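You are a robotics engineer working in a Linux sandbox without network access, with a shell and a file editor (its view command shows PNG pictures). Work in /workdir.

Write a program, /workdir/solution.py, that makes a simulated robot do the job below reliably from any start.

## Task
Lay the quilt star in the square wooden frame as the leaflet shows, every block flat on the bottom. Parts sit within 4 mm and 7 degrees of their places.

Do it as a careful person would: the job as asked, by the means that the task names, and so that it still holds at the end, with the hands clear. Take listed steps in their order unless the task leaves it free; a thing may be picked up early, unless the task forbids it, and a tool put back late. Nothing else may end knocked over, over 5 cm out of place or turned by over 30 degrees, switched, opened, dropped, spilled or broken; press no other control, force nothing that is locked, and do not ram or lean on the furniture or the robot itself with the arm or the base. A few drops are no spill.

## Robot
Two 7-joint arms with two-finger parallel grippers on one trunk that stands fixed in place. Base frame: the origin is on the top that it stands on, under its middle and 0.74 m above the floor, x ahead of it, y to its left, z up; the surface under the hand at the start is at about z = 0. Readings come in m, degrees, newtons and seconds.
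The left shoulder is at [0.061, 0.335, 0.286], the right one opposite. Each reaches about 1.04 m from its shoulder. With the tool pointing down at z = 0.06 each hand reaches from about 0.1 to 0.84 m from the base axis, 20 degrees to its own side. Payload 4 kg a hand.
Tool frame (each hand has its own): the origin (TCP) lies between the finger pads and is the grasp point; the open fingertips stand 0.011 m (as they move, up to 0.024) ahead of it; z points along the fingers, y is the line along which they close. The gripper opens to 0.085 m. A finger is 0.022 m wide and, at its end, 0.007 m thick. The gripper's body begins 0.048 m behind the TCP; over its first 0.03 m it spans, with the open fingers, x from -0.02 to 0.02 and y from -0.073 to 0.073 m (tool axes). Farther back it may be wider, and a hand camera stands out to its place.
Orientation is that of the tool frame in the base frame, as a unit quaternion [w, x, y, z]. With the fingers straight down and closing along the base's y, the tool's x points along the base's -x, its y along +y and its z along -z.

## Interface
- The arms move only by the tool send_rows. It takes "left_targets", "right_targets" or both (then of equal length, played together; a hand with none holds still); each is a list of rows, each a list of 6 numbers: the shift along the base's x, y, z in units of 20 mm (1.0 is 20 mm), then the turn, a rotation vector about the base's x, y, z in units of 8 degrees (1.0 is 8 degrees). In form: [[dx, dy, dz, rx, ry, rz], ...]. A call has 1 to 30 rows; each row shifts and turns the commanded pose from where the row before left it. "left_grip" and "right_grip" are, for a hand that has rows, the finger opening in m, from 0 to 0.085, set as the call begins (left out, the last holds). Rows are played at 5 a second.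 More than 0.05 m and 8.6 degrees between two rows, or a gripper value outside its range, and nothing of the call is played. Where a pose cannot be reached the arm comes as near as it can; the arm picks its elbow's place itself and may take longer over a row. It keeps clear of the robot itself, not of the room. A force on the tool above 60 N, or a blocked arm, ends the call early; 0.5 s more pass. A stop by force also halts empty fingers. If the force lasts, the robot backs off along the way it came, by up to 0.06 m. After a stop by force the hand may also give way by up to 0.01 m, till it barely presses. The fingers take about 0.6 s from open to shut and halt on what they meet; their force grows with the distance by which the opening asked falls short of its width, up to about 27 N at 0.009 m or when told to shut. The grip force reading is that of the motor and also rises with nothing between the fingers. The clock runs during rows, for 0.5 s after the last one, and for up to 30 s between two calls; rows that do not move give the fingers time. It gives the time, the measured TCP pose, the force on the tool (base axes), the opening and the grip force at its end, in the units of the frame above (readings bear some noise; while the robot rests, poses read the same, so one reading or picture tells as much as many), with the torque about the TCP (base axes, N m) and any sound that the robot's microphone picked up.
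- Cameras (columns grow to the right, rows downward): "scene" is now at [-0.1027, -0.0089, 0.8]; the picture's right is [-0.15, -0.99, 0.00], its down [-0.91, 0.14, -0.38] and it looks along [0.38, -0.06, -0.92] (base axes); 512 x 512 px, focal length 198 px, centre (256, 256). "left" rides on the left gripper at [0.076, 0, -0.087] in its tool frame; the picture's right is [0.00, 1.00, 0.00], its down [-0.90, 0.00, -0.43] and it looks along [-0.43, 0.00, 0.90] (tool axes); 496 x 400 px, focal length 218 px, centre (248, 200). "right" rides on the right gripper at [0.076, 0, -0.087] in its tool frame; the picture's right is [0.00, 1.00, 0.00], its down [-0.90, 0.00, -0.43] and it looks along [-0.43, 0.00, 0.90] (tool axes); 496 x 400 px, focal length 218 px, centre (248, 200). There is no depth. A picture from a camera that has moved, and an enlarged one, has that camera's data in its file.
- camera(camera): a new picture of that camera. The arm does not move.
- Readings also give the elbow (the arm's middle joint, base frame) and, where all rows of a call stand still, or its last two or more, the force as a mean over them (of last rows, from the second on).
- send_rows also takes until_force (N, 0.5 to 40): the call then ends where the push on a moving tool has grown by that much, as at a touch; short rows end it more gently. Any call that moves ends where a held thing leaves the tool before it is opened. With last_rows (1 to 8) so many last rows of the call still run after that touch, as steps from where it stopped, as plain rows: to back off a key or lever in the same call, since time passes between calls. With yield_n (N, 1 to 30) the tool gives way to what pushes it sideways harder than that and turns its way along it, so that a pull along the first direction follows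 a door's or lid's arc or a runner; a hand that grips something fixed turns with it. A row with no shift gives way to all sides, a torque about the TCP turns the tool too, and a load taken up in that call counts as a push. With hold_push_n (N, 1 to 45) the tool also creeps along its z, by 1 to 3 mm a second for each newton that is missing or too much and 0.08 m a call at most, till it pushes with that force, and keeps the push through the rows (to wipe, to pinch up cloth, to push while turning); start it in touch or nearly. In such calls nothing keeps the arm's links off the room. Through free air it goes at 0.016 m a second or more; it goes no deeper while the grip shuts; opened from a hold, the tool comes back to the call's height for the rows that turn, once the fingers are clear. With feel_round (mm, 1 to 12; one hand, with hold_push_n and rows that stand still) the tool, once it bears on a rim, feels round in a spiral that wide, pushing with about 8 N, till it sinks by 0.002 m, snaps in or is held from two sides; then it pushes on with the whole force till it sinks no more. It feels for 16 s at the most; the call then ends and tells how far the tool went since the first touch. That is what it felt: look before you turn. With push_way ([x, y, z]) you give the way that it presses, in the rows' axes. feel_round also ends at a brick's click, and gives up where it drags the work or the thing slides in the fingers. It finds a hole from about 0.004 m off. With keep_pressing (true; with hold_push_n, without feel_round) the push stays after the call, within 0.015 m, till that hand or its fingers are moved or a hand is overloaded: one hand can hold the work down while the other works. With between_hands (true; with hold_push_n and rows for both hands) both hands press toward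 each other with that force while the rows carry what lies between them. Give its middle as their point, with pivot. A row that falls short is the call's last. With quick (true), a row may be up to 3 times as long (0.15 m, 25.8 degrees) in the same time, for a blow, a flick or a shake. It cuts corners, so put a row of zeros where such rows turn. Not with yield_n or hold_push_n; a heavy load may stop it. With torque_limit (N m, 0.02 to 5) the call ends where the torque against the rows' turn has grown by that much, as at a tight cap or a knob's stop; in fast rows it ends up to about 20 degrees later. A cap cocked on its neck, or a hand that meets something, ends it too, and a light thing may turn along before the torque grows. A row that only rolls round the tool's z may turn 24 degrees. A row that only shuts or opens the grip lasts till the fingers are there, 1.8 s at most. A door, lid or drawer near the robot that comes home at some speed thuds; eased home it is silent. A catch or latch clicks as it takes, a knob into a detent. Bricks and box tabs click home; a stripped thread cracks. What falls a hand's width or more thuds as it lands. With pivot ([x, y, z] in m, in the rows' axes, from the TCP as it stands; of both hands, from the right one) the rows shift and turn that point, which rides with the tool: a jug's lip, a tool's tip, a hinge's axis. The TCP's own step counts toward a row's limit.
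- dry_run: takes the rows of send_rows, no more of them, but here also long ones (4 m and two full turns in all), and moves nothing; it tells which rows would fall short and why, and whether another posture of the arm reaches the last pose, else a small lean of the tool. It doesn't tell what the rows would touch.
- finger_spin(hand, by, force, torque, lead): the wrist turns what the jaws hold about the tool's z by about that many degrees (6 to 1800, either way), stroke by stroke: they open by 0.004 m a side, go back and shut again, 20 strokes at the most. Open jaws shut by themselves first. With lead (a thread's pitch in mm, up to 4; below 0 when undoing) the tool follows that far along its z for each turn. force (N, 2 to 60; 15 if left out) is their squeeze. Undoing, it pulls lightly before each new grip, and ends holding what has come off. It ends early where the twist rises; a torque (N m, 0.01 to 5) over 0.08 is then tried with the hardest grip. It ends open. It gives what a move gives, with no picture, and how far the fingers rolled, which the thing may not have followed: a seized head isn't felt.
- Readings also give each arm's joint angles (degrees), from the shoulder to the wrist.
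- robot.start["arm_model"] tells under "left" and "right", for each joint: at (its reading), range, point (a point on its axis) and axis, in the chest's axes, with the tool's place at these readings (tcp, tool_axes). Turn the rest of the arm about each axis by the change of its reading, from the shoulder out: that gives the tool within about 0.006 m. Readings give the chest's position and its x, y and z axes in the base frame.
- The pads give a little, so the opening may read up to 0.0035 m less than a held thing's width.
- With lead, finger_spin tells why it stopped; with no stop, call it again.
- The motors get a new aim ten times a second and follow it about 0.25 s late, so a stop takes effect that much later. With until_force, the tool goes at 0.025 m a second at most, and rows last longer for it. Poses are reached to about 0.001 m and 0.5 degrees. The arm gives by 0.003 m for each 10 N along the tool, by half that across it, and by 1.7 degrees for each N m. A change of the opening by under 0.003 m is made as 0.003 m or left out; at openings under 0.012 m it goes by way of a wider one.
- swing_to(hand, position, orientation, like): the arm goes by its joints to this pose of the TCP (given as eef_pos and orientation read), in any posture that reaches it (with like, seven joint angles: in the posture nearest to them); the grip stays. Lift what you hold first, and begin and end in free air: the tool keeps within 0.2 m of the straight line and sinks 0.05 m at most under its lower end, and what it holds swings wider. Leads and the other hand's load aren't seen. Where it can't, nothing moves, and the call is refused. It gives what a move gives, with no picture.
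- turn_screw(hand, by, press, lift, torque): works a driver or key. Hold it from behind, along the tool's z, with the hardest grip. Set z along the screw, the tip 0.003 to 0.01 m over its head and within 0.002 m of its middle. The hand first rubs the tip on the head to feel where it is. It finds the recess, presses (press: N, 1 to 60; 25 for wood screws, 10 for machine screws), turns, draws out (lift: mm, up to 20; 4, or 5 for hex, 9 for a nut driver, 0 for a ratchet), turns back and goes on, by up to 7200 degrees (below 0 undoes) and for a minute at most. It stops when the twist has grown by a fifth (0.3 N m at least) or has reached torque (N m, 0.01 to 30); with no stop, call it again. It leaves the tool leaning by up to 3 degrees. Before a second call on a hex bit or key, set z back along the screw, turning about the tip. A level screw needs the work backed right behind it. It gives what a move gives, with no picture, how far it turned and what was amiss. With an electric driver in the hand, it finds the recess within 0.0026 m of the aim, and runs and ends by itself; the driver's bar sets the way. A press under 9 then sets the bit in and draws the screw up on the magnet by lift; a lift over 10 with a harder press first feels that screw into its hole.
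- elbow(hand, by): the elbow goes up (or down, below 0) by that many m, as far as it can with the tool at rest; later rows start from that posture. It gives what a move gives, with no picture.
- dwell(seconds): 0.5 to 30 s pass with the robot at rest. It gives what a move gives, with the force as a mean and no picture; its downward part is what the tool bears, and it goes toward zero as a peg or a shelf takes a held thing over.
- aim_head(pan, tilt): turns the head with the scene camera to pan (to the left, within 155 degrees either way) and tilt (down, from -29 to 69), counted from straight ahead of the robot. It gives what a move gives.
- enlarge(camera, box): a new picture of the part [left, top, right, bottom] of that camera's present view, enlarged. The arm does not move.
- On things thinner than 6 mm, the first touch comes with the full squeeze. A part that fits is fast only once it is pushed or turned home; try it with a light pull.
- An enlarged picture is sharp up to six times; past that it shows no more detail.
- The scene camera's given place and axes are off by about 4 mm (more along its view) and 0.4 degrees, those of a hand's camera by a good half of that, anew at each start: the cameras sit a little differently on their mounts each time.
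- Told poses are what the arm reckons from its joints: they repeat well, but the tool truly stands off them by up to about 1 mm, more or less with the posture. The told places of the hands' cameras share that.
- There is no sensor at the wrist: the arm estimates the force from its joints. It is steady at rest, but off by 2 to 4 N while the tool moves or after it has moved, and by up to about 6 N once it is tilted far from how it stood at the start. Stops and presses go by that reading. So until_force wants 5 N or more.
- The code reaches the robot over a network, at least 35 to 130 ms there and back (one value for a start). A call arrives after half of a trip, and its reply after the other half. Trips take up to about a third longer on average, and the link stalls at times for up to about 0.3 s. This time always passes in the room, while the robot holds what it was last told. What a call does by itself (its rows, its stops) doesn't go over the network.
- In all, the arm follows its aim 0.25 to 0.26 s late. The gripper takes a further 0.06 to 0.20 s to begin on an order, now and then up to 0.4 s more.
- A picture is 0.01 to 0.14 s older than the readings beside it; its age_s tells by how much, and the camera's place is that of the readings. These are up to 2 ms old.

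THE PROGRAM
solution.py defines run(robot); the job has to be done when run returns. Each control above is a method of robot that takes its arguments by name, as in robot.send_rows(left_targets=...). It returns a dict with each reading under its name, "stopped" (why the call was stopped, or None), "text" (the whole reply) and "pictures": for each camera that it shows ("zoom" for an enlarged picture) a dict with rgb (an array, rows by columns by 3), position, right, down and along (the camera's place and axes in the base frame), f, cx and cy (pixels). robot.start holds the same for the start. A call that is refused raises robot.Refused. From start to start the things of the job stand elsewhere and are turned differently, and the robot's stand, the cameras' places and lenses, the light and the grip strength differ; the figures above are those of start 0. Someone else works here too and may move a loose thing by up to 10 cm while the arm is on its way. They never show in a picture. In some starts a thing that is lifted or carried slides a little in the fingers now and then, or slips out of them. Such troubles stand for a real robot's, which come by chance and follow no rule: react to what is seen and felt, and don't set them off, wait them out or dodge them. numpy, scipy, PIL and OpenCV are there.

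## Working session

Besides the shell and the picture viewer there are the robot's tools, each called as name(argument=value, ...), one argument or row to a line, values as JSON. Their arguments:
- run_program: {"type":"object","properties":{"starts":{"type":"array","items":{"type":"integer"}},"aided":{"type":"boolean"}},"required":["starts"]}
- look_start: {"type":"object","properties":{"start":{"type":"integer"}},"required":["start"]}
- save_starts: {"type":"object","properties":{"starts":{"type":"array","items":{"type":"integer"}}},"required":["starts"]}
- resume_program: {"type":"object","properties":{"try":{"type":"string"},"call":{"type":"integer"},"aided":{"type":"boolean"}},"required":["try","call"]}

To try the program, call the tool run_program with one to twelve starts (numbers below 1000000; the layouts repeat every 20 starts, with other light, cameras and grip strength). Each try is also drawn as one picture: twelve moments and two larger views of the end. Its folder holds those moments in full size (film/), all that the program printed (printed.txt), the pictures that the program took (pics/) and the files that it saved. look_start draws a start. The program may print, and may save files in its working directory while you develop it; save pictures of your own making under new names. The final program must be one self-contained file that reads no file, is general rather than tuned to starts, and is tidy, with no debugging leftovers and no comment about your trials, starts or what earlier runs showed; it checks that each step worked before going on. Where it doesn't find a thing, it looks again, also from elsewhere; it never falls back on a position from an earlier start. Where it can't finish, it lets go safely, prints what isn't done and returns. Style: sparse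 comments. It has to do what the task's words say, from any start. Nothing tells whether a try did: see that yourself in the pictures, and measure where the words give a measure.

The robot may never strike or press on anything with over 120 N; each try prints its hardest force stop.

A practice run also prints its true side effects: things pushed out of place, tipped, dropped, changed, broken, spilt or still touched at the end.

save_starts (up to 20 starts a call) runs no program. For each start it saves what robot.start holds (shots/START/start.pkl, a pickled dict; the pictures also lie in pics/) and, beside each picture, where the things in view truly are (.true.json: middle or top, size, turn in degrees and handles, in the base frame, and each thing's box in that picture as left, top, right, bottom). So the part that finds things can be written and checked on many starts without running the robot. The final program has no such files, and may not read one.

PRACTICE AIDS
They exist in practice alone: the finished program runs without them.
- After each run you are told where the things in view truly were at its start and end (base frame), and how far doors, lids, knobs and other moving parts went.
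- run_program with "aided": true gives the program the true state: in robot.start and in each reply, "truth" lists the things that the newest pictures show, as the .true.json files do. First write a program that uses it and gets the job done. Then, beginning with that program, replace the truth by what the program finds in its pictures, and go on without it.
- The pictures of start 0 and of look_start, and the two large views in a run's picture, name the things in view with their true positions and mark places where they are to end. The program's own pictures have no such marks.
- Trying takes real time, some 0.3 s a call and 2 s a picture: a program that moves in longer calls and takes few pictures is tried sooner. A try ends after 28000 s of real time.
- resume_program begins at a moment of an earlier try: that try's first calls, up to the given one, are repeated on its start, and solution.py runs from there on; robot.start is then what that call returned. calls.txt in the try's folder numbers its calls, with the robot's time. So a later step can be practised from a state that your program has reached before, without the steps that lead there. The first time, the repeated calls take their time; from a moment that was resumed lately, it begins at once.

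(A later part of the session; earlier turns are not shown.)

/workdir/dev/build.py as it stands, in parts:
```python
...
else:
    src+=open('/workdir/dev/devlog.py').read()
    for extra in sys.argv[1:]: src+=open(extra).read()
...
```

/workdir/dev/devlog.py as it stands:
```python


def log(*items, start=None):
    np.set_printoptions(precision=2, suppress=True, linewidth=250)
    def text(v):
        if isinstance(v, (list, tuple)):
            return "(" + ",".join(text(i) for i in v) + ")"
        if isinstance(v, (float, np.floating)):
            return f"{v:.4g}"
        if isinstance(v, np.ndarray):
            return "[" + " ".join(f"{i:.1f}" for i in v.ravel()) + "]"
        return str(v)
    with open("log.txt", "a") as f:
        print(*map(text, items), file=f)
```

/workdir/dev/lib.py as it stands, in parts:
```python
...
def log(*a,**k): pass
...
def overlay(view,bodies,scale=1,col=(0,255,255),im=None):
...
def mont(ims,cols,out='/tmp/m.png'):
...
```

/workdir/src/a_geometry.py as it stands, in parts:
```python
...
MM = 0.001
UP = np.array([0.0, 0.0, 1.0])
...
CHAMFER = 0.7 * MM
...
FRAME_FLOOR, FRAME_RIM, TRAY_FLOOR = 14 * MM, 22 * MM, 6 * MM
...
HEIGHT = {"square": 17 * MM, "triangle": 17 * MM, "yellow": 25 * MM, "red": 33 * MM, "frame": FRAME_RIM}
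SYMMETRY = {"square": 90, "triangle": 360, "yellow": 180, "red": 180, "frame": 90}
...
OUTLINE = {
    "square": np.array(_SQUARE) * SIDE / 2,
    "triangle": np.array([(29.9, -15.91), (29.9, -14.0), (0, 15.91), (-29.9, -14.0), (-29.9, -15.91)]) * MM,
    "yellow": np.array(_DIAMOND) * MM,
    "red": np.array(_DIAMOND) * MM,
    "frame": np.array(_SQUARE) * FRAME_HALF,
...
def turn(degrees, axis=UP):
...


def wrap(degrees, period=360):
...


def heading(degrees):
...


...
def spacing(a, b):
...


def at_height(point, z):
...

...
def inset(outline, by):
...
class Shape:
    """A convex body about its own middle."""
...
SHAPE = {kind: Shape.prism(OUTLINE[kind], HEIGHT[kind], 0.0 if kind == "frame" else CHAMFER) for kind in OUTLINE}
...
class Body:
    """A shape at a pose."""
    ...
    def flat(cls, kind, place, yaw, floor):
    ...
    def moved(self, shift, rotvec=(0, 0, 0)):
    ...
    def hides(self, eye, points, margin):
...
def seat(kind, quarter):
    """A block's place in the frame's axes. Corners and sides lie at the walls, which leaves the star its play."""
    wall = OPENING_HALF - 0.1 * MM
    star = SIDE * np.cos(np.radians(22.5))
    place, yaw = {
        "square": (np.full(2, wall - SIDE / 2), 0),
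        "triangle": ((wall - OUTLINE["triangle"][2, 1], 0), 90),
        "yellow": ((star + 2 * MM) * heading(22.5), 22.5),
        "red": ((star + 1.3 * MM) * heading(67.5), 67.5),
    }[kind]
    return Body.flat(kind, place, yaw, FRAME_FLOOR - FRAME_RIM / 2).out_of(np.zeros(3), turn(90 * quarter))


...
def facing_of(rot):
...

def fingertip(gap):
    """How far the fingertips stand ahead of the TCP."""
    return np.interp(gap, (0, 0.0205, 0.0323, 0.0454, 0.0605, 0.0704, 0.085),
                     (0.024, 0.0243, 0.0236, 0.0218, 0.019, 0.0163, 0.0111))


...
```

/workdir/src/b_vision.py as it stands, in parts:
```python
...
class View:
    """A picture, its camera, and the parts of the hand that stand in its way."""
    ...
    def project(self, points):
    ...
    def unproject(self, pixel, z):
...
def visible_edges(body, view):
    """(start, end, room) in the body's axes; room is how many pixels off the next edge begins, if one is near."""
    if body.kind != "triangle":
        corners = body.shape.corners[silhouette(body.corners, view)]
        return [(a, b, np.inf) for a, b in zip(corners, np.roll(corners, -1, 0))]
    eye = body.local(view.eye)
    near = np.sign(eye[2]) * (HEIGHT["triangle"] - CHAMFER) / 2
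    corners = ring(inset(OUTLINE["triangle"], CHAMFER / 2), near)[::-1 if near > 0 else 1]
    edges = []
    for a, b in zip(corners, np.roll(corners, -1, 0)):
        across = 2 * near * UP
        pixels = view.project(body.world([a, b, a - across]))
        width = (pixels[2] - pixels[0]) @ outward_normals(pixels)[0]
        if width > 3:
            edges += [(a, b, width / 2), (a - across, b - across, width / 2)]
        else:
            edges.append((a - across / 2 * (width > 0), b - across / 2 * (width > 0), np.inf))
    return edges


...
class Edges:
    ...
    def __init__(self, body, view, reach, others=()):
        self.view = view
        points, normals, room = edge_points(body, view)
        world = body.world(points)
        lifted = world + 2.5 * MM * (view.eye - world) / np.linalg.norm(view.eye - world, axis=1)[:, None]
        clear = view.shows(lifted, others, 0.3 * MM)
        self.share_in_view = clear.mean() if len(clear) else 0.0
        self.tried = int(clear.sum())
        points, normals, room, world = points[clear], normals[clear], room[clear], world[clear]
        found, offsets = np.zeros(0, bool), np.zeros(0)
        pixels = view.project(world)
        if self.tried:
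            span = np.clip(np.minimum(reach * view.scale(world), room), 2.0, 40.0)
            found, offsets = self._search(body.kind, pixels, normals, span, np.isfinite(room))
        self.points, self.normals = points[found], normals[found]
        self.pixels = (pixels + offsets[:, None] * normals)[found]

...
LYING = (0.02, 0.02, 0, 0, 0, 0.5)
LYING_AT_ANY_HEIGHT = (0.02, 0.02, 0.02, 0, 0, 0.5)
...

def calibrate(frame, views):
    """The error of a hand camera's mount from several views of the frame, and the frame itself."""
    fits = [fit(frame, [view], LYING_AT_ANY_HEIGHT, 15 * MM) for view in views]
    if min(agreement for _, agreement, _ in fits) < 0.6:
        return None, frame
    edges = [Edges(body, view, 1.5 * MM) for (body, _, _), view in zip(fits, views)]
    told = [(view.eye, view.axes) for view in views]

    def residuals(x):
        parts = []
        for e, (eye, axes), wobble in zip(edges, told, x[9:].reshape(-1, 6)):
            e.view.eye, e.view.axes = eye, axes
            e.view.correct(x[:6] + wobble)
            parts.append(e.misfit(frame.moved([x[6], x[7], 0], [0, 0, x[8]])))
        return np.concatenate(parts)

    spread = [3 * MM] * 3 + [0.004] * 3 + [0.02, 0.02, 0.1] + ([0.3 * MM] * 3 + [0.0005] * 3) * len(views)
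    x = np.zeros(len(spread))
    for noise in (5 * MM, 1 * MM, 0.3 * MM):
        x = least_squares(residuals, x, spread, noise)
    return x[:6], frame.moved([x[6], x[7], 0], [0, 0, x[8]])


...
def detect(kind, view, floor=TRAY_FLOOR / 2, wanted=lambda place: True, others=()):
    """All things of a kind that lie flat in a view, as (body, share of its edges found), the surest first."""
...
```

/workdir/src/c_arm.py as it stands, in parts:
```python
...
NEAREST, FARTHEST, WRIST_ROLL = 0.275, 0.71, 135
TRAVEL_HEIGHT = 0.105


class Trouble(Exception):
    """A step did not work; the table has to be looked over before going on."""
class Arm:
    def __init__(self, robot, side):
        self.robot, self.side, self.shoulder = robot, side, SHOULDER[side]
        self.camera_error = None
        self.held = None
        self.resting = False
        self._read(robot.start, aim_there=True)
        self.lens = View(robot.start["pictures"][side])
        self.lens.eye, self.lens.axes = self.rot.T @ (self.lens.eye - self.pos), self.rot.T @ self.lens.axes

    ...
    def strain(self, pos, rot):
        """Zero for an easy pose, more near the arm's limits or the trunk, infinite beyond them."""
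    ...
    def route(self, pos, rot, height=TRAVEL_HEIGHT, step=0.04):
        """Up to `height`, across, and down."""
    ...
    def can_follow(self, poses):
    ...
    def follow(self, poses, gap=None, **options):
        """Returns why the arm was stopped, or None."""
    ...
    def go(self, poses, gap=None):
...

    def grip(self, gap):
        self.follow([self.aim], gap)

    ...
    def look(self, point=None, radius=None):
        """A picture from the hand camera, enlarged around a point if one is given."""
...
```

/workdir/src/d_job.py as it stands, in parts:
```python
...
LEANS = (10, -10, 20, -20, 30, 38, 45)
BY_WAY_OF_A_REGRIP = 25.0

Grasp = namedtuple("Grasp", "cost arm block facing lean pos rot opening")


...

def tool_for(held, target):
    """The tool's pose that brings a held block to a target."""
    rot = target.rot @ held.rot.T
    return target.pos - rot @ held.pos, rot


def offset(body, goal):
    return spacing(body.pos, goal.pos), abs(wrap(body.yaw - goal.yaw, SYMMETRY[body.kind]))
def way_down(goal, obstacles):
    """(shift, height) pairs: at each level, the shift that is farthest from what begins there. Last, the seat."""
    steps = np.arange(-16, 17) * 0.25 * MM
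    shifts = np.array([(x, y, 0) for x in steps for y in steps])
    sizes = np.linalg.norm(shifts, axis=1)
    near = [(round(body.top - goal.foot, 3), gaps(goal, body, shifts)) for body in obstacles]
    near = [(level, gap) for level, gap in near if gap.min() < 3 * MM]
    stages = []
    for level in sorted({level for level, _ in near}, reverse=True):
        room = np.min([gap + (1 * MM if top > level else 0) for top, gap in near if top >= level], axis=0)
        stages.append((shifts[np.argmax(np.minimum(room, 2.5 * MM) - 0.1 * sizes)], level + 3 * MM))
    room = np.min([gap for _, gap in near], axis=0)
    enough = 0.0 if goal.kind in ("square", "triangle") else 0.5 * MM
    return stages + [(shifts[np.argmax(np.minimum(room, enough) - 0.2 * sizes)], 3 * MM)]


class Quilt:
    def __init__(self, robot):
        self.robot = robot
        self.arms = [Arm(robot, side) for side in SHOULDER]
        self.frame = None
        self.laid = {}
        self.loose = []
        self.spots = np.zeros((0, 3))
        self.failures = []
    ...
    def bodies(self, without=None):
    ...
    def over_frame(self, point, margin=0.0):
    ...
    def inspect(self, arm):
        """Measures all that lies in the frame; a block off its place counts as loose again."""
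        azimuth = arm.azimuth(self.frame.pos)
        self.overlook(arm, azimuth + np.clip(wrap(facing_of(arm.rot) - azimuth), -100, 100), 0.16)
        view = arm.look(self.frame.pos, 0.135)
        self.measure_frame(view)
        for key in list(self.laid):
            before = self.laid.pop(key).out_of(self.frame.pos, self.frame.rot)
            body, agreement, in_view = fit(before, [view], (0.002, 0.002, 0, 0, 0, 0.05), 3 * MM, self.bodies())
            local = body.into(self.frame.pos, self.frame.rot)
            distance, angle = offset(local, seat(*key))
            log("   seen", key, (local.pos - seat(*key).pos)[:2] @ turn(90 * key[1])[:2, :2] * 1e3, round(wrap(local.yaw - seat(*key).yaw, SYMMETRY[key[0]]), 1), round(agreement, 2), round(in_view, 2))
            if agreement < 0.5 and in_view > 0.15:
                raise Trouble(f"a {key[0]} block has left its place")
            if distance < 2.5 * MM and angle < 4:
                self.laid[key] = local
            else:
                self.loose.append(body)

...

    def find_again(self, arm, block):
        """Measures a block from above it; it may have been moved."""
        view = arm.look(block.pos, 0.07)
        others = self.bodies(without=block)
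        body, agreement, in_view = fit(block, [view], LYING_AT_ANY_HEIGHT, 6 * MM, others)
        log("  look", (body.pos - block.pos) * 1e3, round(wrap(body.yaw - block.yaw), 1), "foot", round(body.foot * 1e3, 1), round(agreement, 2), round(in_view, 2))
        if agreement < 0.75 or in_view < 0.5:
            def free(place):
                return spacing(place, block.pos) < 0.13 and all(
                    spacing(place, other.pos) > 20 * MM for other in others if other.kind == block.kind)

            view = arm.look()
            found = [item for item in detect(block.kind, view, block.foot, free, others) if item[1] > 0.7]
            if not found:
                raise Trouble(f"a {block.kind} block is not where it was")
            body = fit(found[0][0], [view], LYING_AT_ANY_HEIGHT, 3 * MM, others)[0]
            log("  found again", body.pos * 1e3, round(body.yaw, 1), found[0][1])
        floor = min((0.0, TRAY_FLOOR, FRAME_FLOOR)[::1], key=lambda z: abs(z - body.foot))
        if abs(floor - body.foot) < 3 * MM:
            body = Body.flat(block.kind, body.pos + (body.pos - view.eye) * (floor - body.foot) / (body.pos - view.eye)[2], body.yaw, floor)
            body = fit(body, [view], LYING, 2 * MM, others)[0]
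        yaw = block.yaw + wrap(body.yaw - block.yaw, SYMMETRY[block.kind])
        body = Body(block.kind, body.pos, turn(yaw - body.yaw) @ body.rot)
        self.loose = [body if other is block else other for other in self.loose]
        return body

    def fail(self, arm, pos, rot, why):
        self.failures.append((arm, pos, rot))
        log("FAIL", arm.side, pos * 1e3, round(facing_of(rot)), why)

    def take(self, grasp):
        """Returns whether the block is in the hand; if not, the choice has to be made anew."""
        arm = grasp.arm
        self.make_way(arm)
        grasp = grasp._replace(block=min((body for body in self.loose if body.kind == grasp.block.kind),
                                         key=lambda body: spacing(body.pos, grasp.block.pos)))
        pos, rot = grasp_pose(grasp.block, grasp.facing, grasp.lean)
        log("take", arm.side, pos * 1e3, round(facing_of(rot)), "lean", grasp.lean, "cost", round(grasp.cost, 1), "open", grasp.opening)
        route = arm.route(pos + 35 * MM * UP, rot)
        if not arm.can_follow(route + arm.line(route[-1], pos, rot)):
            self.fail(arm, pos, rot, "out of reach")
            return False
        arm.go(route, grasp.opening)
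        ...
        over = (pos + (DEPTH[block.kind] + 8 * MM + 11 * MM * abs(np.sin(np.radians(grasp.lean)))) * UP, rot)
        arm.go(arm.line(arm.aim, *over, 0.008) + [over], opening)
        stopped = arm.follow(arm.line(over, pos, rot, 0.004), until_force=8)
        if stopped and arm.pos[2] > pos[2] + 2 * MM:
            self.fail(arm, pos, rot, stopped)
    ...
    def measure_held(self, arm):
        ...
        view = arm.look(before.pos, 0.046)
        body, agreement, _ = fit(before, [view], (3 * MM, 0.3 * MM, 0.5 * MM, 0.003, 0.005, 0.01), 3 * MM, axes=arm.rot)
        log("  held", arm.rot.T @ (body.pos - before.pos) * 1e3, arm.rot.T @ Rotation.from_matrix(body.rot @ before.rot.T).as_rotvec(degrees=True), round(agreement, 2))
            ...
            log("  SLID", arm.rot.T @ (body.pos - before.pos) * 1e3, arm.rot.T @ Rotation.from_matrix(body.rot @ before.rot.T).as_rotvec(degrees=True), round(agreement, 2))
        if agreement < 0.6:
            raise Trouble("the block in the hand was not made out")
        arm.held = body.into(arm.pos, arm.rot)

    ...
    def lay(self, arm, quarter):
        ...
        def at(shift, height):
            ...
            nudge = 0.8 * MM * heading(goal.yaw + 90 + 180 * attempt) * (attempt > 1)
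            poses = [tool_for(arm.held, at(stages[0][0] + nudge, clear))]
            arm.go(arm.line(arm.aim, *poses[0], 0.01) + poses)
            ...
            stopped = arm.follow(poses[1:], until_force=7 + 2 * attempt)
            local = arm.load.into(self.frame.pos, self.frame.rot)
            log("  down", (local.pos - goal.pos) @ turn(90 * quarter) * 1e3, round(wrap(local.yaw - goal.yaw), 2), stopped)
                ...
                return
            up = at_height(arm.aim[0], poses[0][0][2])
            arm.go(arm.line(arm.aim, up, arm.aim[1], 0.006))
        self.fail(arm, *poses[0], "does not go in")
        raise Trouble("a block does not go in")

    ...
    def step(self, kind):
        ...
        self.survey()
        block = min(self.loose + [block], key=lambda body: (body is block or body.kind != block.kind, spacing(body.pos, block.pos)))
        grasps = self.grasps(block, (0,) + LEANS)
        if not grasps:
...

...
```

View /tmp/m.png

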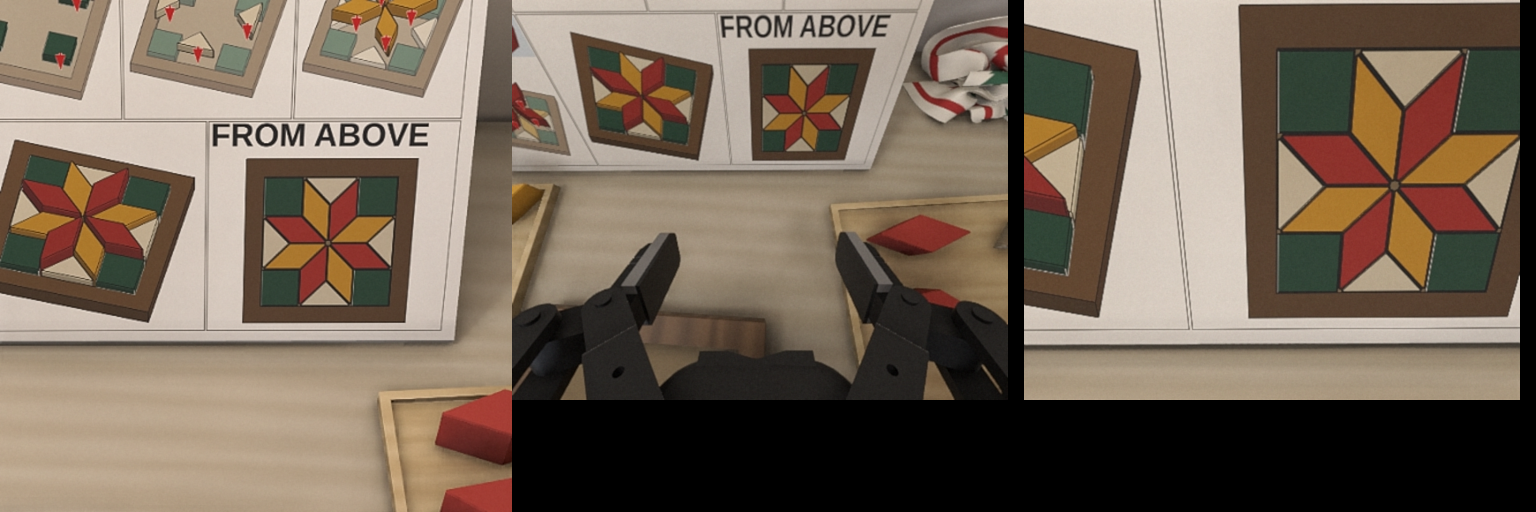

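```bash
cd /workdir && cat > dev/ed.py <<'EOF'
def sub(path,old,new,count=1):
    s=open('/workdir/src/'+path).read()
    assert s.count(old)>=1, ('missing',path,old[:60])
    assert count!=1 or s.count(old)==1, ('ambiguous',path,old[:60])
    open('/workdir/src/'+path,'w').write(s.replace(old,new))
def between(path,a,b,new):
    s=open('/workdir/src/'+path).read()
    i=s.index(a); j=s.index(b,i) if b else len(s)
    open('/workdir/src/'+path,'w').write(s[:i]+new+s[j:])
EOF
cat > /tmp/e.py <<'EOF'
import sys; sys.path.insert(0,'/workdir/dev')
from ed import *
sub('a_geometry.py','(star + 2 * MM)','(star + 1.7 * MM)')
sub('a_geometry.py','(star + 1.3 * MM)','(star + 1.1 * MM)')
sub('b_vision.py','inset(OUTLINE["triangle"], CHAMFER / 2), near)','inset(OUTLINE["triangle"], CHAMFER / 3), near)')
sub('b_vision.py','''        self.share_in_view = clear.mean() if len(clear) else 0.0
''','''        self.share_in_view = clear.mean() if len(clear) else 0.0
        for other in others:
            if other.kind == body.kind:
                clear &= ~other.hides(view.eye, 3 * world - 2 * view.eye, 1 * MM)
''')
sub('b_vision.py','''def calibrate(frame, views):''','''def fit_lying(body, views, others):
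    """Like `fit`, from several starts, for a flat body whose place and height are roughly known."""
    results = []
    for shift in [np.zeros(3)] + [4 * MM * heading(angle) for angle in (0, 90, 180, 270)]:
        level = fit(body.moved(shift), views, LYING, 6 * MM, others)[0]
        results.append(fit(level, views, LYING_AT_ANY_HEIGHT, 2 * MM, others))
    return max(results, key=lambda result: result[1] - 10 * abs(result[0].foot - body.foot))


def calibrate(frame, views):''')
sub('c_arm.py','''        self.held = None
        self.resting''','''        self.held = None
        self.lag = np.zeros(4)
        self.resting''')
sub('c_arm.py','''    def grip(self, gap):''','''    def lead(self, targets, step, force):
        """Takes the held block through the targets, allowing for the arm's lag."""
        poses = [self.aim]
        for target in targets:
            goal = tool_for(self.held, target.moved(self.lag[:3], np.radians(self.lag[3]) * UP))
            poses += self.line(poses[-1], *goal, step)
        return self.follow(poses[1:], until_force=force)

    def settle(self, target, force):
        """Works off what the joints' friction leaves between the held block and a target."""
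        for _ in range(4):
            load = self.load
            miss = np.append(target.pos - load.pos, wrap(target.yaw - load.yaw))
            log("    miss", miss * (1e3, 1e3, 1e3, 1))
            if np.hypot(*miss[:2]) < 0.35 * MM and abs(miss[2]) < 0.8 * MM and abs(miss[3]) < 0.35:
                break
            self.lag = np.clip(self.lag + 0.9 * miss, -np.array(MOST_LAG), MOST_LAG)
            stopped = self.lead([target], 0.003, force)
            if stopped:
                return stopped
        return None

    def grip(self, gap):''')
sub('c_arm.py','TRAVEL_HEIGHT = 0.105\n','TRAVEL_HEIGHT = 0.105\nMOST_LAG = (3 * MM, 3 * MM, 3 * MM, 1.5)\n')
sub('d_job.py','''def tool_for(held, target):
    """The tool's pose that brings a held block to a target."""
    rot = target.rot @ held.rot.T
    return target.pos - rot @ held.pos, rot


''','')
sub('a_geometry.py','''def fingertip(gap):''','''def tool_for(held, target):
    """The tool's pose that brings a held block to a target."""
    rot = target.rot @ held.rot.T
    return target.pos - rot @ held.pos, rot


def fingertip(gap):''')
between('d_job.py','''        stages.append((shifts[np.argmax(np.minimum(room, 2.5''','class Quilt','''        stages.append((shifts[np.argmax(np.minimum(room, 2.5 * MM) - 0.1 * sizes)], level + 2.5 * MM))
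    return stages + [(np.zeros(3), 3 * MM)]


''')
sub('d_job.py','if distance < 2.5 * MM and angle < 4:','if distance < 3 * MM and angle < 5:')
between('d_job.py','    def find_again','    def fail','''    def find_again(self, arm, block):
        """Measures a block from above it; it may have been moved."""
        views = [arm.look(block.pos, 0.07)]
        others = self.bodies(without=block)
        body, agreement, in_view = fit_lying(block, views, others)
        log("  look", (body.pos - block.pos) * 1e3, round(wrap(body.yaw - block.yaw), 1), "foot", round(body.foot * 1e3, 1), round(agreement, 2), round(in_view, 2))
        if agreement < 0.75 or in_view < 0.5:
            def free(place):
                return spacing(place, block.pos) < 0.13 and all(
                    spacing(place, other.pos) > 20 * MM for other in others if other.kind == block.kind)

            views = [arm.look()]
            found = [item for item in detect(block.kind, views[0], block.foot, free, others) if item[1] > 0.7]
            if not found:
                raise Trouble(f"a {block.kind} block is not where it was")
            body, agreement, _ = fit_lying(found[0][0], views, others)
            log("  found again", body.pos * 1e3, round(body.yaw, 1), found[0][1])
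        floors = (FRAME_FLOOR,) if self.over_frame(body.pos) else (0.0, TRAY_FLOOR)
        doubtful = block.kind == "triangle" or agreement < 0.9 or min(abs(z - body.foot) for z in floors) > 1.5 * MM
        if doubtful and spacing(body.pos, block.pos) < 15 * MM and self.step_aside(arm):
            views.append(arm.look(body.pos, 0.06))
            body, agreement, _ = fit_lying(body, views, others)
            log("  second look foot", round(body.foot * 1e3, 1), round(agreement, 2))
        floor = min(floors, key=lambda z: abs(z - body.foot))
        if abs(floor - body.foot) < 3 * MM:
            place = views[0].unproject(views[0].project(body.pos), floor + HEIGHT[block.kind] / 2)
            body = fit(Body.flat(block.kind, place, body.yaw, floor), views, LYING, 2 * MM, others)[0]
        yaw = block.yaw + wrap(body.yaw - block.yaw, SYMMETRY[block.kind])
        body = Body(block.kind, body.pos, turn(yaw - body.yaw) @ body.rot)
        self.loose = [body if other is block else other for other in self.loose]
        return body

    def step_aside(self, arm):
        """Shifts the hand for a view from another direction."""
        for angle in (180, 135, -135, 90, -90):
            pos = arm.aim[0] + 0.06 * heading(facing_of(arm.rot) + angle) + 0.02 * UP
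            line = arm.line(arm.aim, pos, arm.aim[1], 0.02)
            if np.isfinite(arm.strain(pos, arm.aim[1])) and arm.can_follow(line):
                arm.go(line)
                return True
        return False

''')
sub('d_job.py','''        arm.go(arm.line(arm.aim, *over, 0.008) + [over], opening)
        stopped = arm.follow(arm.line(over, pos, rot, 0.004), until_force=8)
''','''        across = arm.line(arm.aim, pos + 35 * MM * UP, rot, 0.02)
        arm.go(across + arm.line(across[-1], *over, 0.008), opening)
        stopped = arm.follow(arm.line(over, pos + 0.8 * (over[0] - arm.pos), rot, 0.004), until_force=8)
''')
between('d_job.py','        body, agreement, _ = fit(before, [view], (3 * MM','        if agreement < 0.6:\n            raise Trouble("the block in','''        others = self.bodies()
        body, agreement, _ = fit(before, [view], AS_TAKEN, 3 * MM, others, arm.rot)
        log("  held", arm.rot.T @ (body.pos - before.pos) * 1e3, arm.rot.T @ Rotation.from_matrix(body.rot @ before.rot.T).as_rotvec(degrees=True), round(agreement, 2))
        if agreement < 0.85:
            slid, better, _ = fit(before, [view], SLID, 10 * MM, others, arm.rot)
            log("  SLID?", arm.rot.T @ (slid.pos - before.pos) * 1e3, arm.rot.T @ Rotation.from_matrix(slid.rot @ before.rot.T).as_rotvec(degrees=True), round(better, 2))
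            if better > agreement + 0.1:
                body, agreement = slid, better
''')
sub('d_job.py','BY_WAY_OF_A_REGRIP = 25.0\n','BY_WAY_OF_A_REGRIP = 25.0\nAS_TAKEN = (3 * MM, 0.5 * MM, 0.5 * MM, 0.003, 0.005, 0.01)\nSLID = (0.01, 0.5 * MM, 0.01, 0.02, 0.3, 0.02)\n')
between('d_job.py','            poses = [tool_for(arm.held, at(stages[0][0] + nudge, clear))]','            local = arm.load.into','''            force = 7 + 2 * attempt
            arm.lag = np.zeros(4)
            previous, stopped = stages[0][0], arm.lead([at(stages[0][0], clear)], 0.005, force)
            for shift, height in stages:
                shift = shift + nudge * (height > 3 * MM)
                stopped = (stopped or arm.lead([at(previous, height), at(shift, height)], 0.003, force)
                           or arm.settle(at(shift, height), force))
                previous = shift
            stopped = stopped or arm.lead([at(previous, -2.5 * MM)], 0.0013, force)
''')
sub('d_job.py','''            up = at_height(arm.aim[0], poses[0][0][2])
''','''            up = at_height(arm.aim[0], route[-1][0][2])
''')
sub('d_job.py','self.fail(arm, *poses[0], "does not go in")','self.fail(arm, *route[-1], "does not go in")')
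sub('d_job.py','''        block = min(self.loose + [block], key=lambda body: (body is block or body.kind != block.kind, spacing(body.pos, block.pos)))
''','''        same = [body for body in self.loose if body.kind == block.kind and spacing(body.pos, block.pos) < 20 * MM]
        if not same:
            return
        block = same[0]
''')
EOF
python3 /tmp/e.py && cat >> dev/devlog.py <<'EOF'


import pickle, sys as _sys
_fit, _fit_lying, _count = fit, fit_lying, [0]


def _pack(b):
    return (b.kind, b.pos, b.rot, None if b.kind in SHAPE else b.shape.corners)


def _record(tag, body, views, others, result, **more):
    _count[0] += 1
    name = f"case_{_count[0]:03d}_{tag}_{body.kind}_{round(100 * result[1])}.pkl"
    pickle.dump(dict(body=_pack(body), result=_pack(result[0]), others=[_pack(o) for o in others], **more,
                     views=[dict(jpg=cv2.imencode(".png", v.raw)[1], position=v.eye, right=v.axes[:, 0], down=v.axes[:, 1], along=v.axes[:, 2],
                                 f=v.focal, cx=v.centre[0], cy=v.centre[1], screens=[_pack(o) for o in v.screens]) for v in views]), open(name, "wb"))
    log("   case", name)


_view_init = View.__init__


def _init(self, picture, screens=()):
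    _view_init(self, picture, screens)
    self.raw = np.ascontiguousarray(picture["rgb"], np.uint8)


View.__init__ = _init


def fit(body, views, spread=LYING, reach=4 * MM, others=(), axes=np.eye(3)):
    result = _fit(body, views, spread, reach, others, axes)
    tag = _sys._getframe(1).f_code.co_name
    if tag in ("measure_held", "measure_frame", "inspect") and result[1] < (0.7 if tag == "inspect" else 0.85) and _count[0] < 25:
        _record(tag, body, views, others, result, spread=spread, reach=reach, axes=axes)
    return result


def fit_lying(body, views, others):
    result = _fit_lying(body, views, others)
    if result[1] < 0.85 and _count[0] < 25:
        _record("lying", body, views, others, result)
    return result
EOF
cat >> dev/lib.py <<'EOF'
import pickle
def unpack(t): return Body(t[0],t[1],t[2],None if t[3] is None else Shape(t[3]))
def case(path):
    c=pickle.load(open(path,'rb'))
    c['body']=unpack(c['body']); c['result']=unpack(c['result']); c['others']=[unpack(o) for o in c['others']]
    c['views']=[View(dict(v,rgb=cv2.imdecode(v['jpg'],1)),[unpack(o) for o in v['screens']]) for v in c['views']]
    return c
EOF
cat > dev/cases.py <<'EOF'
import sys; sys.path.insert(0,'/workdir/dev')
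from lib import *
ims=[]
for f in sys.argv[1:]:
    c=case(f)
    for v in c['views']:
        im=overlay(v,[c['body']],col=(255,0,255)); im=overlay(v,[c['result']],im=im)
        cv2.putText(im,f.split('/')[-2][4:]+f.split('/')[-1][4:-4],(4,14),0,0.45,(255,255,255),1); ims.append(im)
mont(ims[:9],3)
EOF
cat > dev/brief.sh <<'EOF'
grep -v "  go\|   seen\|noted\|^lay\|^$\|    miss" $1/log.txt | sed 's/stopped in row \([0-9]*\).*changed by.*/touch\1/' | cut -c1-${2:-150}
EOF
python3 dev/build.py
```

```text
1327 lines
```

run_program(
  starts=[0,2,3,4,5,7],
)

```text
start 0: the program ran to its end; ended at 1800 s after 748 calls; force stops 0; side effects: none; picture: runs/011_start0/film.png
truly, at the start (base frame, m): square wooden frame middle [0.336, -0.088, 0.011], turned 111.0 degrees; square block middle [0.211, 0.266, 0.015], turned -88.0 degrees; square block middle [0.287, 0.266, 0.015], turned -93.0 degrees; square block middle [0.363, 0.266, 0.015], turned -89.0 degrees; square block middle [0.44, 0.252, 0.015], turned -145.0 degrees; triangle block middle [0.199, -0.424, 0.015], turned -89.0 degrees; triangle block middle [0.27, -0.44, 0.015], turned 89.0 degrees; triangle block middle [0.351, -0.428, 0.015], turned -90.0 degrees; triangle block middle [0.426, -0.43, 0.015], turned -93.0 degrees; yellow diamond block middle [0.079, 0.08, 0.013], turned 68.0 degrees; yellow diamond block middle [0.281, 0.133, 0.019], turned 93.0 degrees; yellow diamond block middle [0.366, 0.139, 0.019], turned -101.0 degrees; yellow diamond block middle [0.439, 0.153, 0.019], turned -92.0 degrees; red diamond block middle [0.202, -0.307, 0.023], turned -89.0 degrees; red diamond block middle [0.283, -0.332, 0.023], turned -113.0 degrees; red diamond block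 middle [0.354, -0.311, 0.023], turned -90.0 degrees
truly, at the end (base frame, m): square wooden frame middle [0.337, -0.089, 0.011], turned 110.0 degrees; square block middle [0.265, -0.056, 0.023], turned -159.0 degrees; square block middle [0.37, -0.017, 0.023], turned -70.0 degrees; square block middle [0.409, -0.122, 0.023], turned -70.0 degrees; square block middle [0.304, -0.16, 0.023], turned 110.0 degrees; triangle block middle [0.199, -0.424, 0.015], turned -89.0 degrees; triangle block middle [0.315, -0.03, 0.023], turned -159.0 degrees; triangle block middle [0.359, -0.147, 0.023], turned 21.0 degrees; triangle block middle [0.396, -0.066, 0.023], turned 111.0 degrees; yellow diamond block middle [0.079, 0.08, 0.013], turned 68.0 degrees; yellow diamond block middle [0.281, 0.133, 0.019], turned 93.0 degrees; yellow diamond block middle [0.366, 0.139, 0.019], turned -101.0 degrees; yellow diamond block middle [0.439, 0.153, 0.019], turned -92.0 degrees; red diamond block middle [0.202, -0.307, 0.023], turned -89.0 degrees; red diamond block middle [0.283, -0.332, 0.023], turned -113.0 degrees; red diamond block middle [0.354, -0.311, 0.023], turned -90.0 degrees
7 of 16 blocks are in their places.

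start 2: the program ran to its end; ended at 782 s after 583 calls; force stops 0; side effects: none; picture: runs/011_start2/film.png
truly, at the start (base frame, m): square wooden frame middle [0.328, -0.173, 0.011], turned -175.0 degrees; square block middle [0.18, 0.019, 0.009], turned 70.0 degrees; square block middle [0.316, 0.142, 0.015], turned 28.0 degrees; square block middle [0.392, 0.18, 0.015], turned 92.0 degrees; square block middle [0.489, 0.166, 0.015], turned -92.0 degrees; triangle block middle [0.238, -0.515, 0.015], turned -85.0 degrees; triangle block middle [0.314, -0.511, 0.015], turned -90.0 degrees; triangle block middle [0.369, -0.52, 0.015], turned -92.0 degrees; triangle block middle [0.466, -0.526, 0.015], turned 40.0 degrees; yellow diamond block middle [0.116, 0.182, 0.013], turned -61.0 degrees; yellow diamond block middle [0.315, 0.034, 0.019], turned 120.0 degrees; yellow diamond block middle [0.413, 0.053, 0.019], turned -89.0 degrees; yellow diamond block middle [0.489, 0.053, 0.019], turned -92.0 degrees; red diamond block middle [0.231, -0.398, 0.023], turned -85.0 degrees; red diamond block middle [0.307, -0.394, 0.023], turned -90.0 degrees; red diamond block middle [0.383, -0.434, 0.023], turned 99.0 degrees
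truly, at the end (base frame, m): square wooden frame middle [0.329, -0.173, 0.011], turned -175.0 degrees; square block middle [0.278, -0.234, 0.023], turned 95.0 degrees; square block middle [0.268, -0.122, 0.023], turned -85.0 degrees; square block middle [0.38, -0.113, 0.023], turned 95.0 degrees; square block middle [0.39, -0.223, 0.023], turned -84.0 degrees; triangle block middle [0.267, -0.18, 0.023], turned -84.0 degrees; triangle block middle [0.391, -0.167, 0.023], turned 95.0 degrees; triangle block middle [0.335, -0.236, 0.023], turned 5.0 degrees; triangle block middle [0.323, -0.11, 0.023], turned -175.0 degrees; yellow diamond block middle [0.349, -0.211, 0.027], turned 118.0 degrees; yellow diamond block middle [0.367, -0.153, 0.027], turned -152.0 degrees; yellow diamond block middle [0.309, -0.135, 0.027], turned -62.0 degrees; yellow diamond block middle [0.29, -0.194, 0.027], turned -152.0 degrees; red diamond block middle [0.316, -0.214, 0.031], turned -107.0 degrees; red diamond block middle [0.341, -0.132, 0.031], turned 73.0 degrees; red diamond block middle [0.289, -0.16, 0.031], turned 163.0 degrees
16 of 16 blocks are in their places.

start 3: the program ran to its end; ended at 601 s after 508 calls; force stops 0; side effects: none; picture: runs/011_start3/film.png
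truly, at the start (base frame, m): square wooden frame middle [0.418, -0.064, 0.011], turned 93.0 degrees; square block middle [0.172, 0.2, 0.009], turned 130.0 degrees; square block middle [0.255, 0.287, 0.015], turned 105.0 degrees; square block middle [0.413, 0.266, 0.015], turned -89.0 degrees; square block middle [0.489, 0.266, 0.015], turned -92.0 degrees; triangle block middle [0.225, -0.42, 0.015], turned 135.0 degrees; triangle block middle [0.331, -0.369, 0.015], turned -1.0 degrees; triangle block middle [0.396, -0.414, 0.015], turned -95.0 degrees; triangle block middle [0.471, -0.422, 0.015], turned -98.0 degrees; yellow diamond block middle [0.12, 0.084, 0.013], turned -113.0 degrees; yellow diamond block middle [0.337, 0.153, 0.019], turned -93.0 degrees; yellow diamond block middle [0.413, 0.153, 0.019], turned -89.0 degrees; yellow diamond block middle [0.489, 0.153, 0.019], turned -92.0 degrees; red diamond block middle [0.257, -0.282, 0.023], turned -94.0 degrees; red diamond block middle [0.333, -0.29, 0.023], turned -99.0 degrees; red diamond block middle [0.408, -0.297, 0.023], turned -95.0 degrees
truly, at the end (base frame, m): square wooden frame middle [0.418, -0.064, 0.011], turned 93.0 degrees; square block middle [0.359, -0.011, 0.023], turned -177.0 degrees; square block middle [0.365, -0.123, 0.023], turned 93.0 degrees; square block middle [0.471, -0.005, 0.023], turned -177.0 degrees; square block middle [0.476, -0.117, 0.023], turned -87.0 degrees; triangle block middle [0.415, -0.001, 0.023], turned -177.0 degrees; triangle block middle [0.421, -0.127, 0.023], turned 3.0 degrees; triangle block middle [0.481, -0.061, 0.023], turned 93.0 degrees; triangle block middle [0.355, -0.067, 0.023], turned -87.0 degrees; yellow diamond block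 middle [0.436, -0.103, 0.027], turned -65.0 degrees; yellow diamond block middle [0.4, -0.024, 0.027], turned -65.0 degrees; yellow diamond block middle [0.458, -0.046, 0.027], turned -155.0 degrees; yellow diamond block middle [0.379, -0.083, 0.027], turned -155.0 degrees; red diamond block middle [0.378, -0.05, 0.031], turned -20.0 degrees; red diamond block middle [0.404, -0.104, 0.031], turned -110.0 degrees; red diamond block middle [0.458, -0.079, 0.031], turned 160.0 degrees
16 of 16 blocks are in their places.

start 4: the program ran to its end; ended at 591 s after 489 calls; force stops 0; side effects: none; picture: runs/011_start4/film.png
truly, at the start (base frame, m): square wooden frame middle [0.378, 0.016, 0.011], turned 2.0 degrees; square block middle [0.194, 0.255, 0.009], turned -90.0 degrees; square block middle [0.337, 0.366, 0.015], turned -93.0 degrees; square block middle [0.409, 0.349, 0.015], turned -18.0 degrees; square block middle [0.497, 0.377, 0.015], turned 81.0 degrees; triangle block middle [0.21, -0.283, 0.015], turned 29.0 degrees; triangle block middle [0.291, -0.323, 0.015], turned -106.0 degrees; triangle block middle [0.348, -0.355, 0.015], turned -76.0 degrees; triangle block middle [0.446, -0.324, 0.015], turned -31.0 degrees; yellow diamond block middle [0.168, 0.339, 0.013], turned 82.0 degrees; yellow diamond block middle [0.308, 0.204, 0.019], turned -30.0 degrees; yellow diamond block middle [0.41, 0.22, 0.019], turned 52.0 degrees; yellow diamond block middle [0.504, 0.262, 0.019], turned 87.0 degrees; red diamond block middle [0.242, -0.192, 0.023], turned -101.0 degrees; red diamond block middle [0.316, -0.222, 0.023], turned 56.0 degrees; red diamond block middle [0.391, -0.225, 0.023], turned -102.0 degrees
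truly, at the end (base frame, m): square wooden frame middle [0.378, 0.016, 0.011], turned 2.0 degrees; square block middle [0.436, -0.038, 0.023], turned -178.0 degrees; square block middle [0.32, 0.07, 0.023], turned -178.0 degrees; square block middle [0.432, 0.074, 0.023], turned -88.0 degrees; square block middle [0.324, -0.042, 0.023], turned -88.0 degrees; triangle block middle [0.375, 0.079, 0.023], turned -178.0 degrees; triangle block middle [0.315, 0.014, 0.023], turned -88.0 degrees; triangle block middle [0.44, 0.019, 0.023], turned 92.0 degrees; triangle block middle [0.38, -0.046, 0.023], turned 2.0 degrees; yellow diamond block middle [0.395, -0.023, 0.027], turned 115.0 degrees; yellow diamond block middle [0.417, 0.035, 0.027], turned 25.0 degrees; yellow diamond block middle [0.338, -0.001, 0.027], turned 25.0 degrees; yellow diamond block middle [0.36, 0.056, 0.027], turned 115.0 degrees; red diamond block middle [0.418, 0.001, 0.031], turned -21.0 degrees; red diamond block middle [0.338, 0.031, 0.031], turned -20.0 degrees; red diamond block middle [0.393, 0.056, 0.031], turned -110.0 degrees
16 of 16 blocks are in their places.

start 5: the program ran to its end; ended at 767 s after 586 calls; force stops 0; side effects: none; picture: runs/011_start5/film.png
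truly, at the start (base frame, m): square wooden frame middle [0.345, 0.028, 0.011], turned 165.0 degrees; square block middle [0.261, 0.366, 0.015], turned -88.0 degrees; square block middle [0.337, 0.366, 0.015], turned -93.0 degrees; square block middle [0.413, 0.366, 0.015], turned -89.0 degrees; square block middle [0.489, 0.366, 0.015], turned -92.0 degrees; triangle block middle [0.232, -0.313, 0.015], turned -92.0 degrees; triangle block middle [0.308, -0.318, 0.015], turned -97.0 degrees; triangle block middle [0.383, -0.296, 0.015], turned -138.0 degrees; triangle block middle [0.46, -0.327, 0.015], turned -96.0 degrees; yellow diamond block middle [0.169, 0.245, 0.013], turned 103.0 degrees; yellow diamond block middle [0.337, 0.253, 0.019], turned -93.0 degrees; yellow diamond block middle [0.413, 0.253, 0.019], turned -89.0 degrees; yellow diamond block middle [0.489, 0.253, 0.019], turned -92.0 degrees; red diamond block middle [0.24, -0.196, 0.023], turned -92.0 degrees; red diamond block middle [0.316, -0.201, 0.023], turned -97.0 degrees; red diamond block middle [0.392, -0.205, 0.023], turned -93.0 degrees
truly, at the end (base frame, m): square wooden frame middle [0.345, 0.028, 0.011], turned 165.0 degrees; square block middle [0.384, -0.041, 0.023], turned -106.0 degrees; square block middle [0.276, -0.011, 0.023], turned 165.0 degrees; square block middle [0.306, 0.097, 0.023], turned 165.0 degrees; square block middle [0.414, 0.067, 0.023], turned 75.0 degrees; triangle block middle [0.329, -0.033, 0.023], turned -15.0 degrees; triangle block middle [0.284, 0.044, 0.023], turned -105.0 degrees; triangle block middle [0.362, 0.088, 0.023], turned 164.0 degrees; triangle block middle [0.406, 0.011, 0.023], turned 75.0 degrees; yellow diamond block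 middle [0.303, 0.023, 0.027], turned 7.0 degrees; yellow diamond block middle [0.35, -0.015, 0.027], turned -83.0 degrees; yellow diamond block middle [0.34, 0.072, 0.027], turned -83.0 degrees; yellow diamond block middle [0.389, 0.033, 0.027], turned 7.0 degrees; red diamond block middle [0.379, 0.001, 0.031], turned -39.0 degrees; red diamond block middle [0.319, -0.005, 0.031], turned -128.0 degrees; red diamond block middle [0.312, 0.055, 0.031], turned -38.0 degrees
16 of 16 blocks are in their places.

start 7: the program ran to its end; ended at 1609 s after 721 calls; force stops 0; side effects: none; picture: runs/011_start7/film.png
truly, at the start (base frame, m): square wooden frame middle [0.336, -0.102, 0.011], turned -87.0 degrees; square block middle [0.124, 0.213, 0.009], turned -146.0 degrees; square block middle [0.296, 0.269, 0.015], turned 21.0 degrees; square block middle [0.363, 0.266, 0.015], turned -89.0 degrees; square block middle [0.424, 0.24, 0.015], turned -89.0 degrees; triangle block middle [0.191, -0.464, 0.015], turned -80.0 degrees; triangle block middle [0.259, -0.431, 0.015], turned -71.0 degrees; triangle block middle [0.331, -0.453, 0.015], turned -137.0 degrees; triangle block middle [0.438, -0.474, 0.015], turned -135.0 degrees; yellow diamond block middle [0.211, 0.153, 0.019], turned -88.0 degrees; yellow diamond block middle [0.287, 0.153, 0.019], turned -93.0 degrees; yellow diamond block middle [0.363, 0.153, 0.019], turned -89.0 degrees; yellow diamond block middle [0.439, 0.153, 0.019], turned -92.0 degrees; red diamond block middle [0.175, -0.38, 0.023], turned -93.0 degrees; red diamond block middle [0.251, -0.338, 0.023], turned -85.0 degrees; red diamond block middle [0.326, -0.305, 0.023], turned -2.0 degrees
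truly, at the end (base frame, m): square wooden frame middle [0.335, -0.102, 0.011], turned -88.0 degrees; square block middle [0.393, -0.156, 0.023], turned -178.0 degrees; square block middle [0.281, -0.16, 0.023], turned 2.0 degrees; square block middle [0.278, -0.048, 0.023], turned 92.0 degrees; square block middle [0.389, -0.045, 0.023], turned -88.0 degrees; triangle block middle [0.191, -0.464, 0.015], turned -80.0 degrees; triangle block middle [0.398, -0.1, 0.023], turned 92.0 degrees; triangle block middle [0.333, -0.039, 0.023], turned -178.0 degrees; triangle block middle [0.272, -0.105, 0.023], turned -88.0 degrees; yellow diamond block middle [0.211, 0.153, 0.019], turned -88.0 degrees; yellow diamond block middle [0.287, 0.153, 0.019], turned -93.0 degrees; yellow diamond block middle [0.363, 0.153, 0.019], turned -89.0 degrees; yellow diamond block middle [0.439, 0.153, 0.019], turned -92.0 degrees; red diamond block middle [0.175, -0.38, 0.023], turned -93.0 degrees; red diamond block middle [0.251, -0.338, 0.023], turned -85.0 degrees; red diamond block middle [0.326, -0.305, 0.023], turned -2.0 degrees
7 of 16 blocks are in their places.
```

```bash
cd /workdir; tail -3 runs/011_start0/calls.txt; tail -2 runs/011_start0/log.txt | cut -c1-200; for s in 0 7; do echo == $s; bash dev/brief.sh runs/011_start$s 260 | grep -v "frame\|^choose" | awk '/FAIL|dry/{f=1} f' | head -14; done; for s in 2 3 4 5; do echo == $s; bash dev/brief.sh runs/011_start$s 130 | grep "FAIL\|TROUBLE\|aside\|SLID\|found again\|case\|lean -\|lean [1-9]"; done
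```

```text
746 1799.4 s enlarge
747 1799.5 s enlarge
748 1799.5 s enlarge
   noted red [203.6 -311.2 20.4] 90.4 0.98
   noted red [434.0 -317.1 20.8] 86.4 0.93
== 0
== 7
== 2
   case case_001_measure_frame_frame_81.pkl
   case case_002_measure_frame_frame_73.pkl
take right [241.2 -518.3 35.1] -85 lean -10 cost 1.7 open 0.0418
aside [146.0 -60.0 14.5] -25 2.1 455 81
   case case_003_lying_triangle_14.pkl
  found again [106.8 -19.6 7.8] -29.4 0.8182
   case case_004_measure_frame_frame_85.pkl
take right [310.6 -392.8 50.3] 68 lean -10 cost 1.7 open 0.0419
aside [398.0 -396.0 22.5] 90 0.3 639 81
take left [234.8 -395.7 48.1] 253 lean 20 cost 2.7 open 0.0419
aside [158.0 -204.0 22.5] 96 0.6 517 79
   case case_005_measure_frame_frame_70.pkl
TROUBLE the frame is not where it was
aside [158.0 -204.0 22.5] 73 0.5 517 80
   case case_006_measure_frame_frame_63.pkl
TROUBLE the frame is not where it was
aside [146.0 -108.0 22.5] 74 0.6 429 82
   case case_007_inspect_yellow_66.pkl
== 3
   case case_001_lying_triangle_82.pkl
   case case_002_lying_triangle_63.pkl
  found again [396.3 -409.5 10.8] -95.3 0.9333
   case case_003_lying_triangle_79.pkl
take right [228.0 -428.7 32.3] -46 lean -20 cost 2.7 open 0.0418
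aside [338.0 -408.0 14.5] 134 0.3 604 79
   case case_004_inspect_red_69.pkl
== 4
   case case_001_lying_triangle_56.pkl
  found again [348.3 -353.5 12.3] -76 0.8889
   case case_002_lying_triangle_80.pkl
   case case_003_inspect_triangle_63.pkl
take right [166.0 333.8 37.3] 105 lean 30 cost 5.4 open 0.0419
aside [278.0 288.0 18.5] 52 0.4 647 79
== 5
   case case_001_lying_square_0.pkl
TROUBLE a square block is not where it was
   case case_002_measure_frame_frame_68.pkl
TROUBLE the frame is not where it was
aside [482.0 -60.0 14.5] -105 0.3 368 80
   case case_003_measure_frame_frame_63.pkl
TROUBLE the frame is not where it was
aside [194.0 60.0 14.5] 15 0.7 559 83
   case case_004_measure_frame_frame_67.pkl
TROUBLE the frame is not where it was
aside [494.0 -24.0 14.5] 76 0.4 536 82
   case case_005_measure_frame_frame_79.pkl
take right [259.0 362.9 32.9] 92 lean 10 cost 2 open 0.055
aside [266.0 288.0 14.5] 2 0.6 593 84
   case case_006_measure_frame_frame_67.pkl
TROUBLE the frame is not where it was
aside [482.0 -60.0 14.5] 75 0.3 593 81
   case case_007_measure_frame_frame_78.pkl
   case case_008_measure_frame_frame_85.pkl
```

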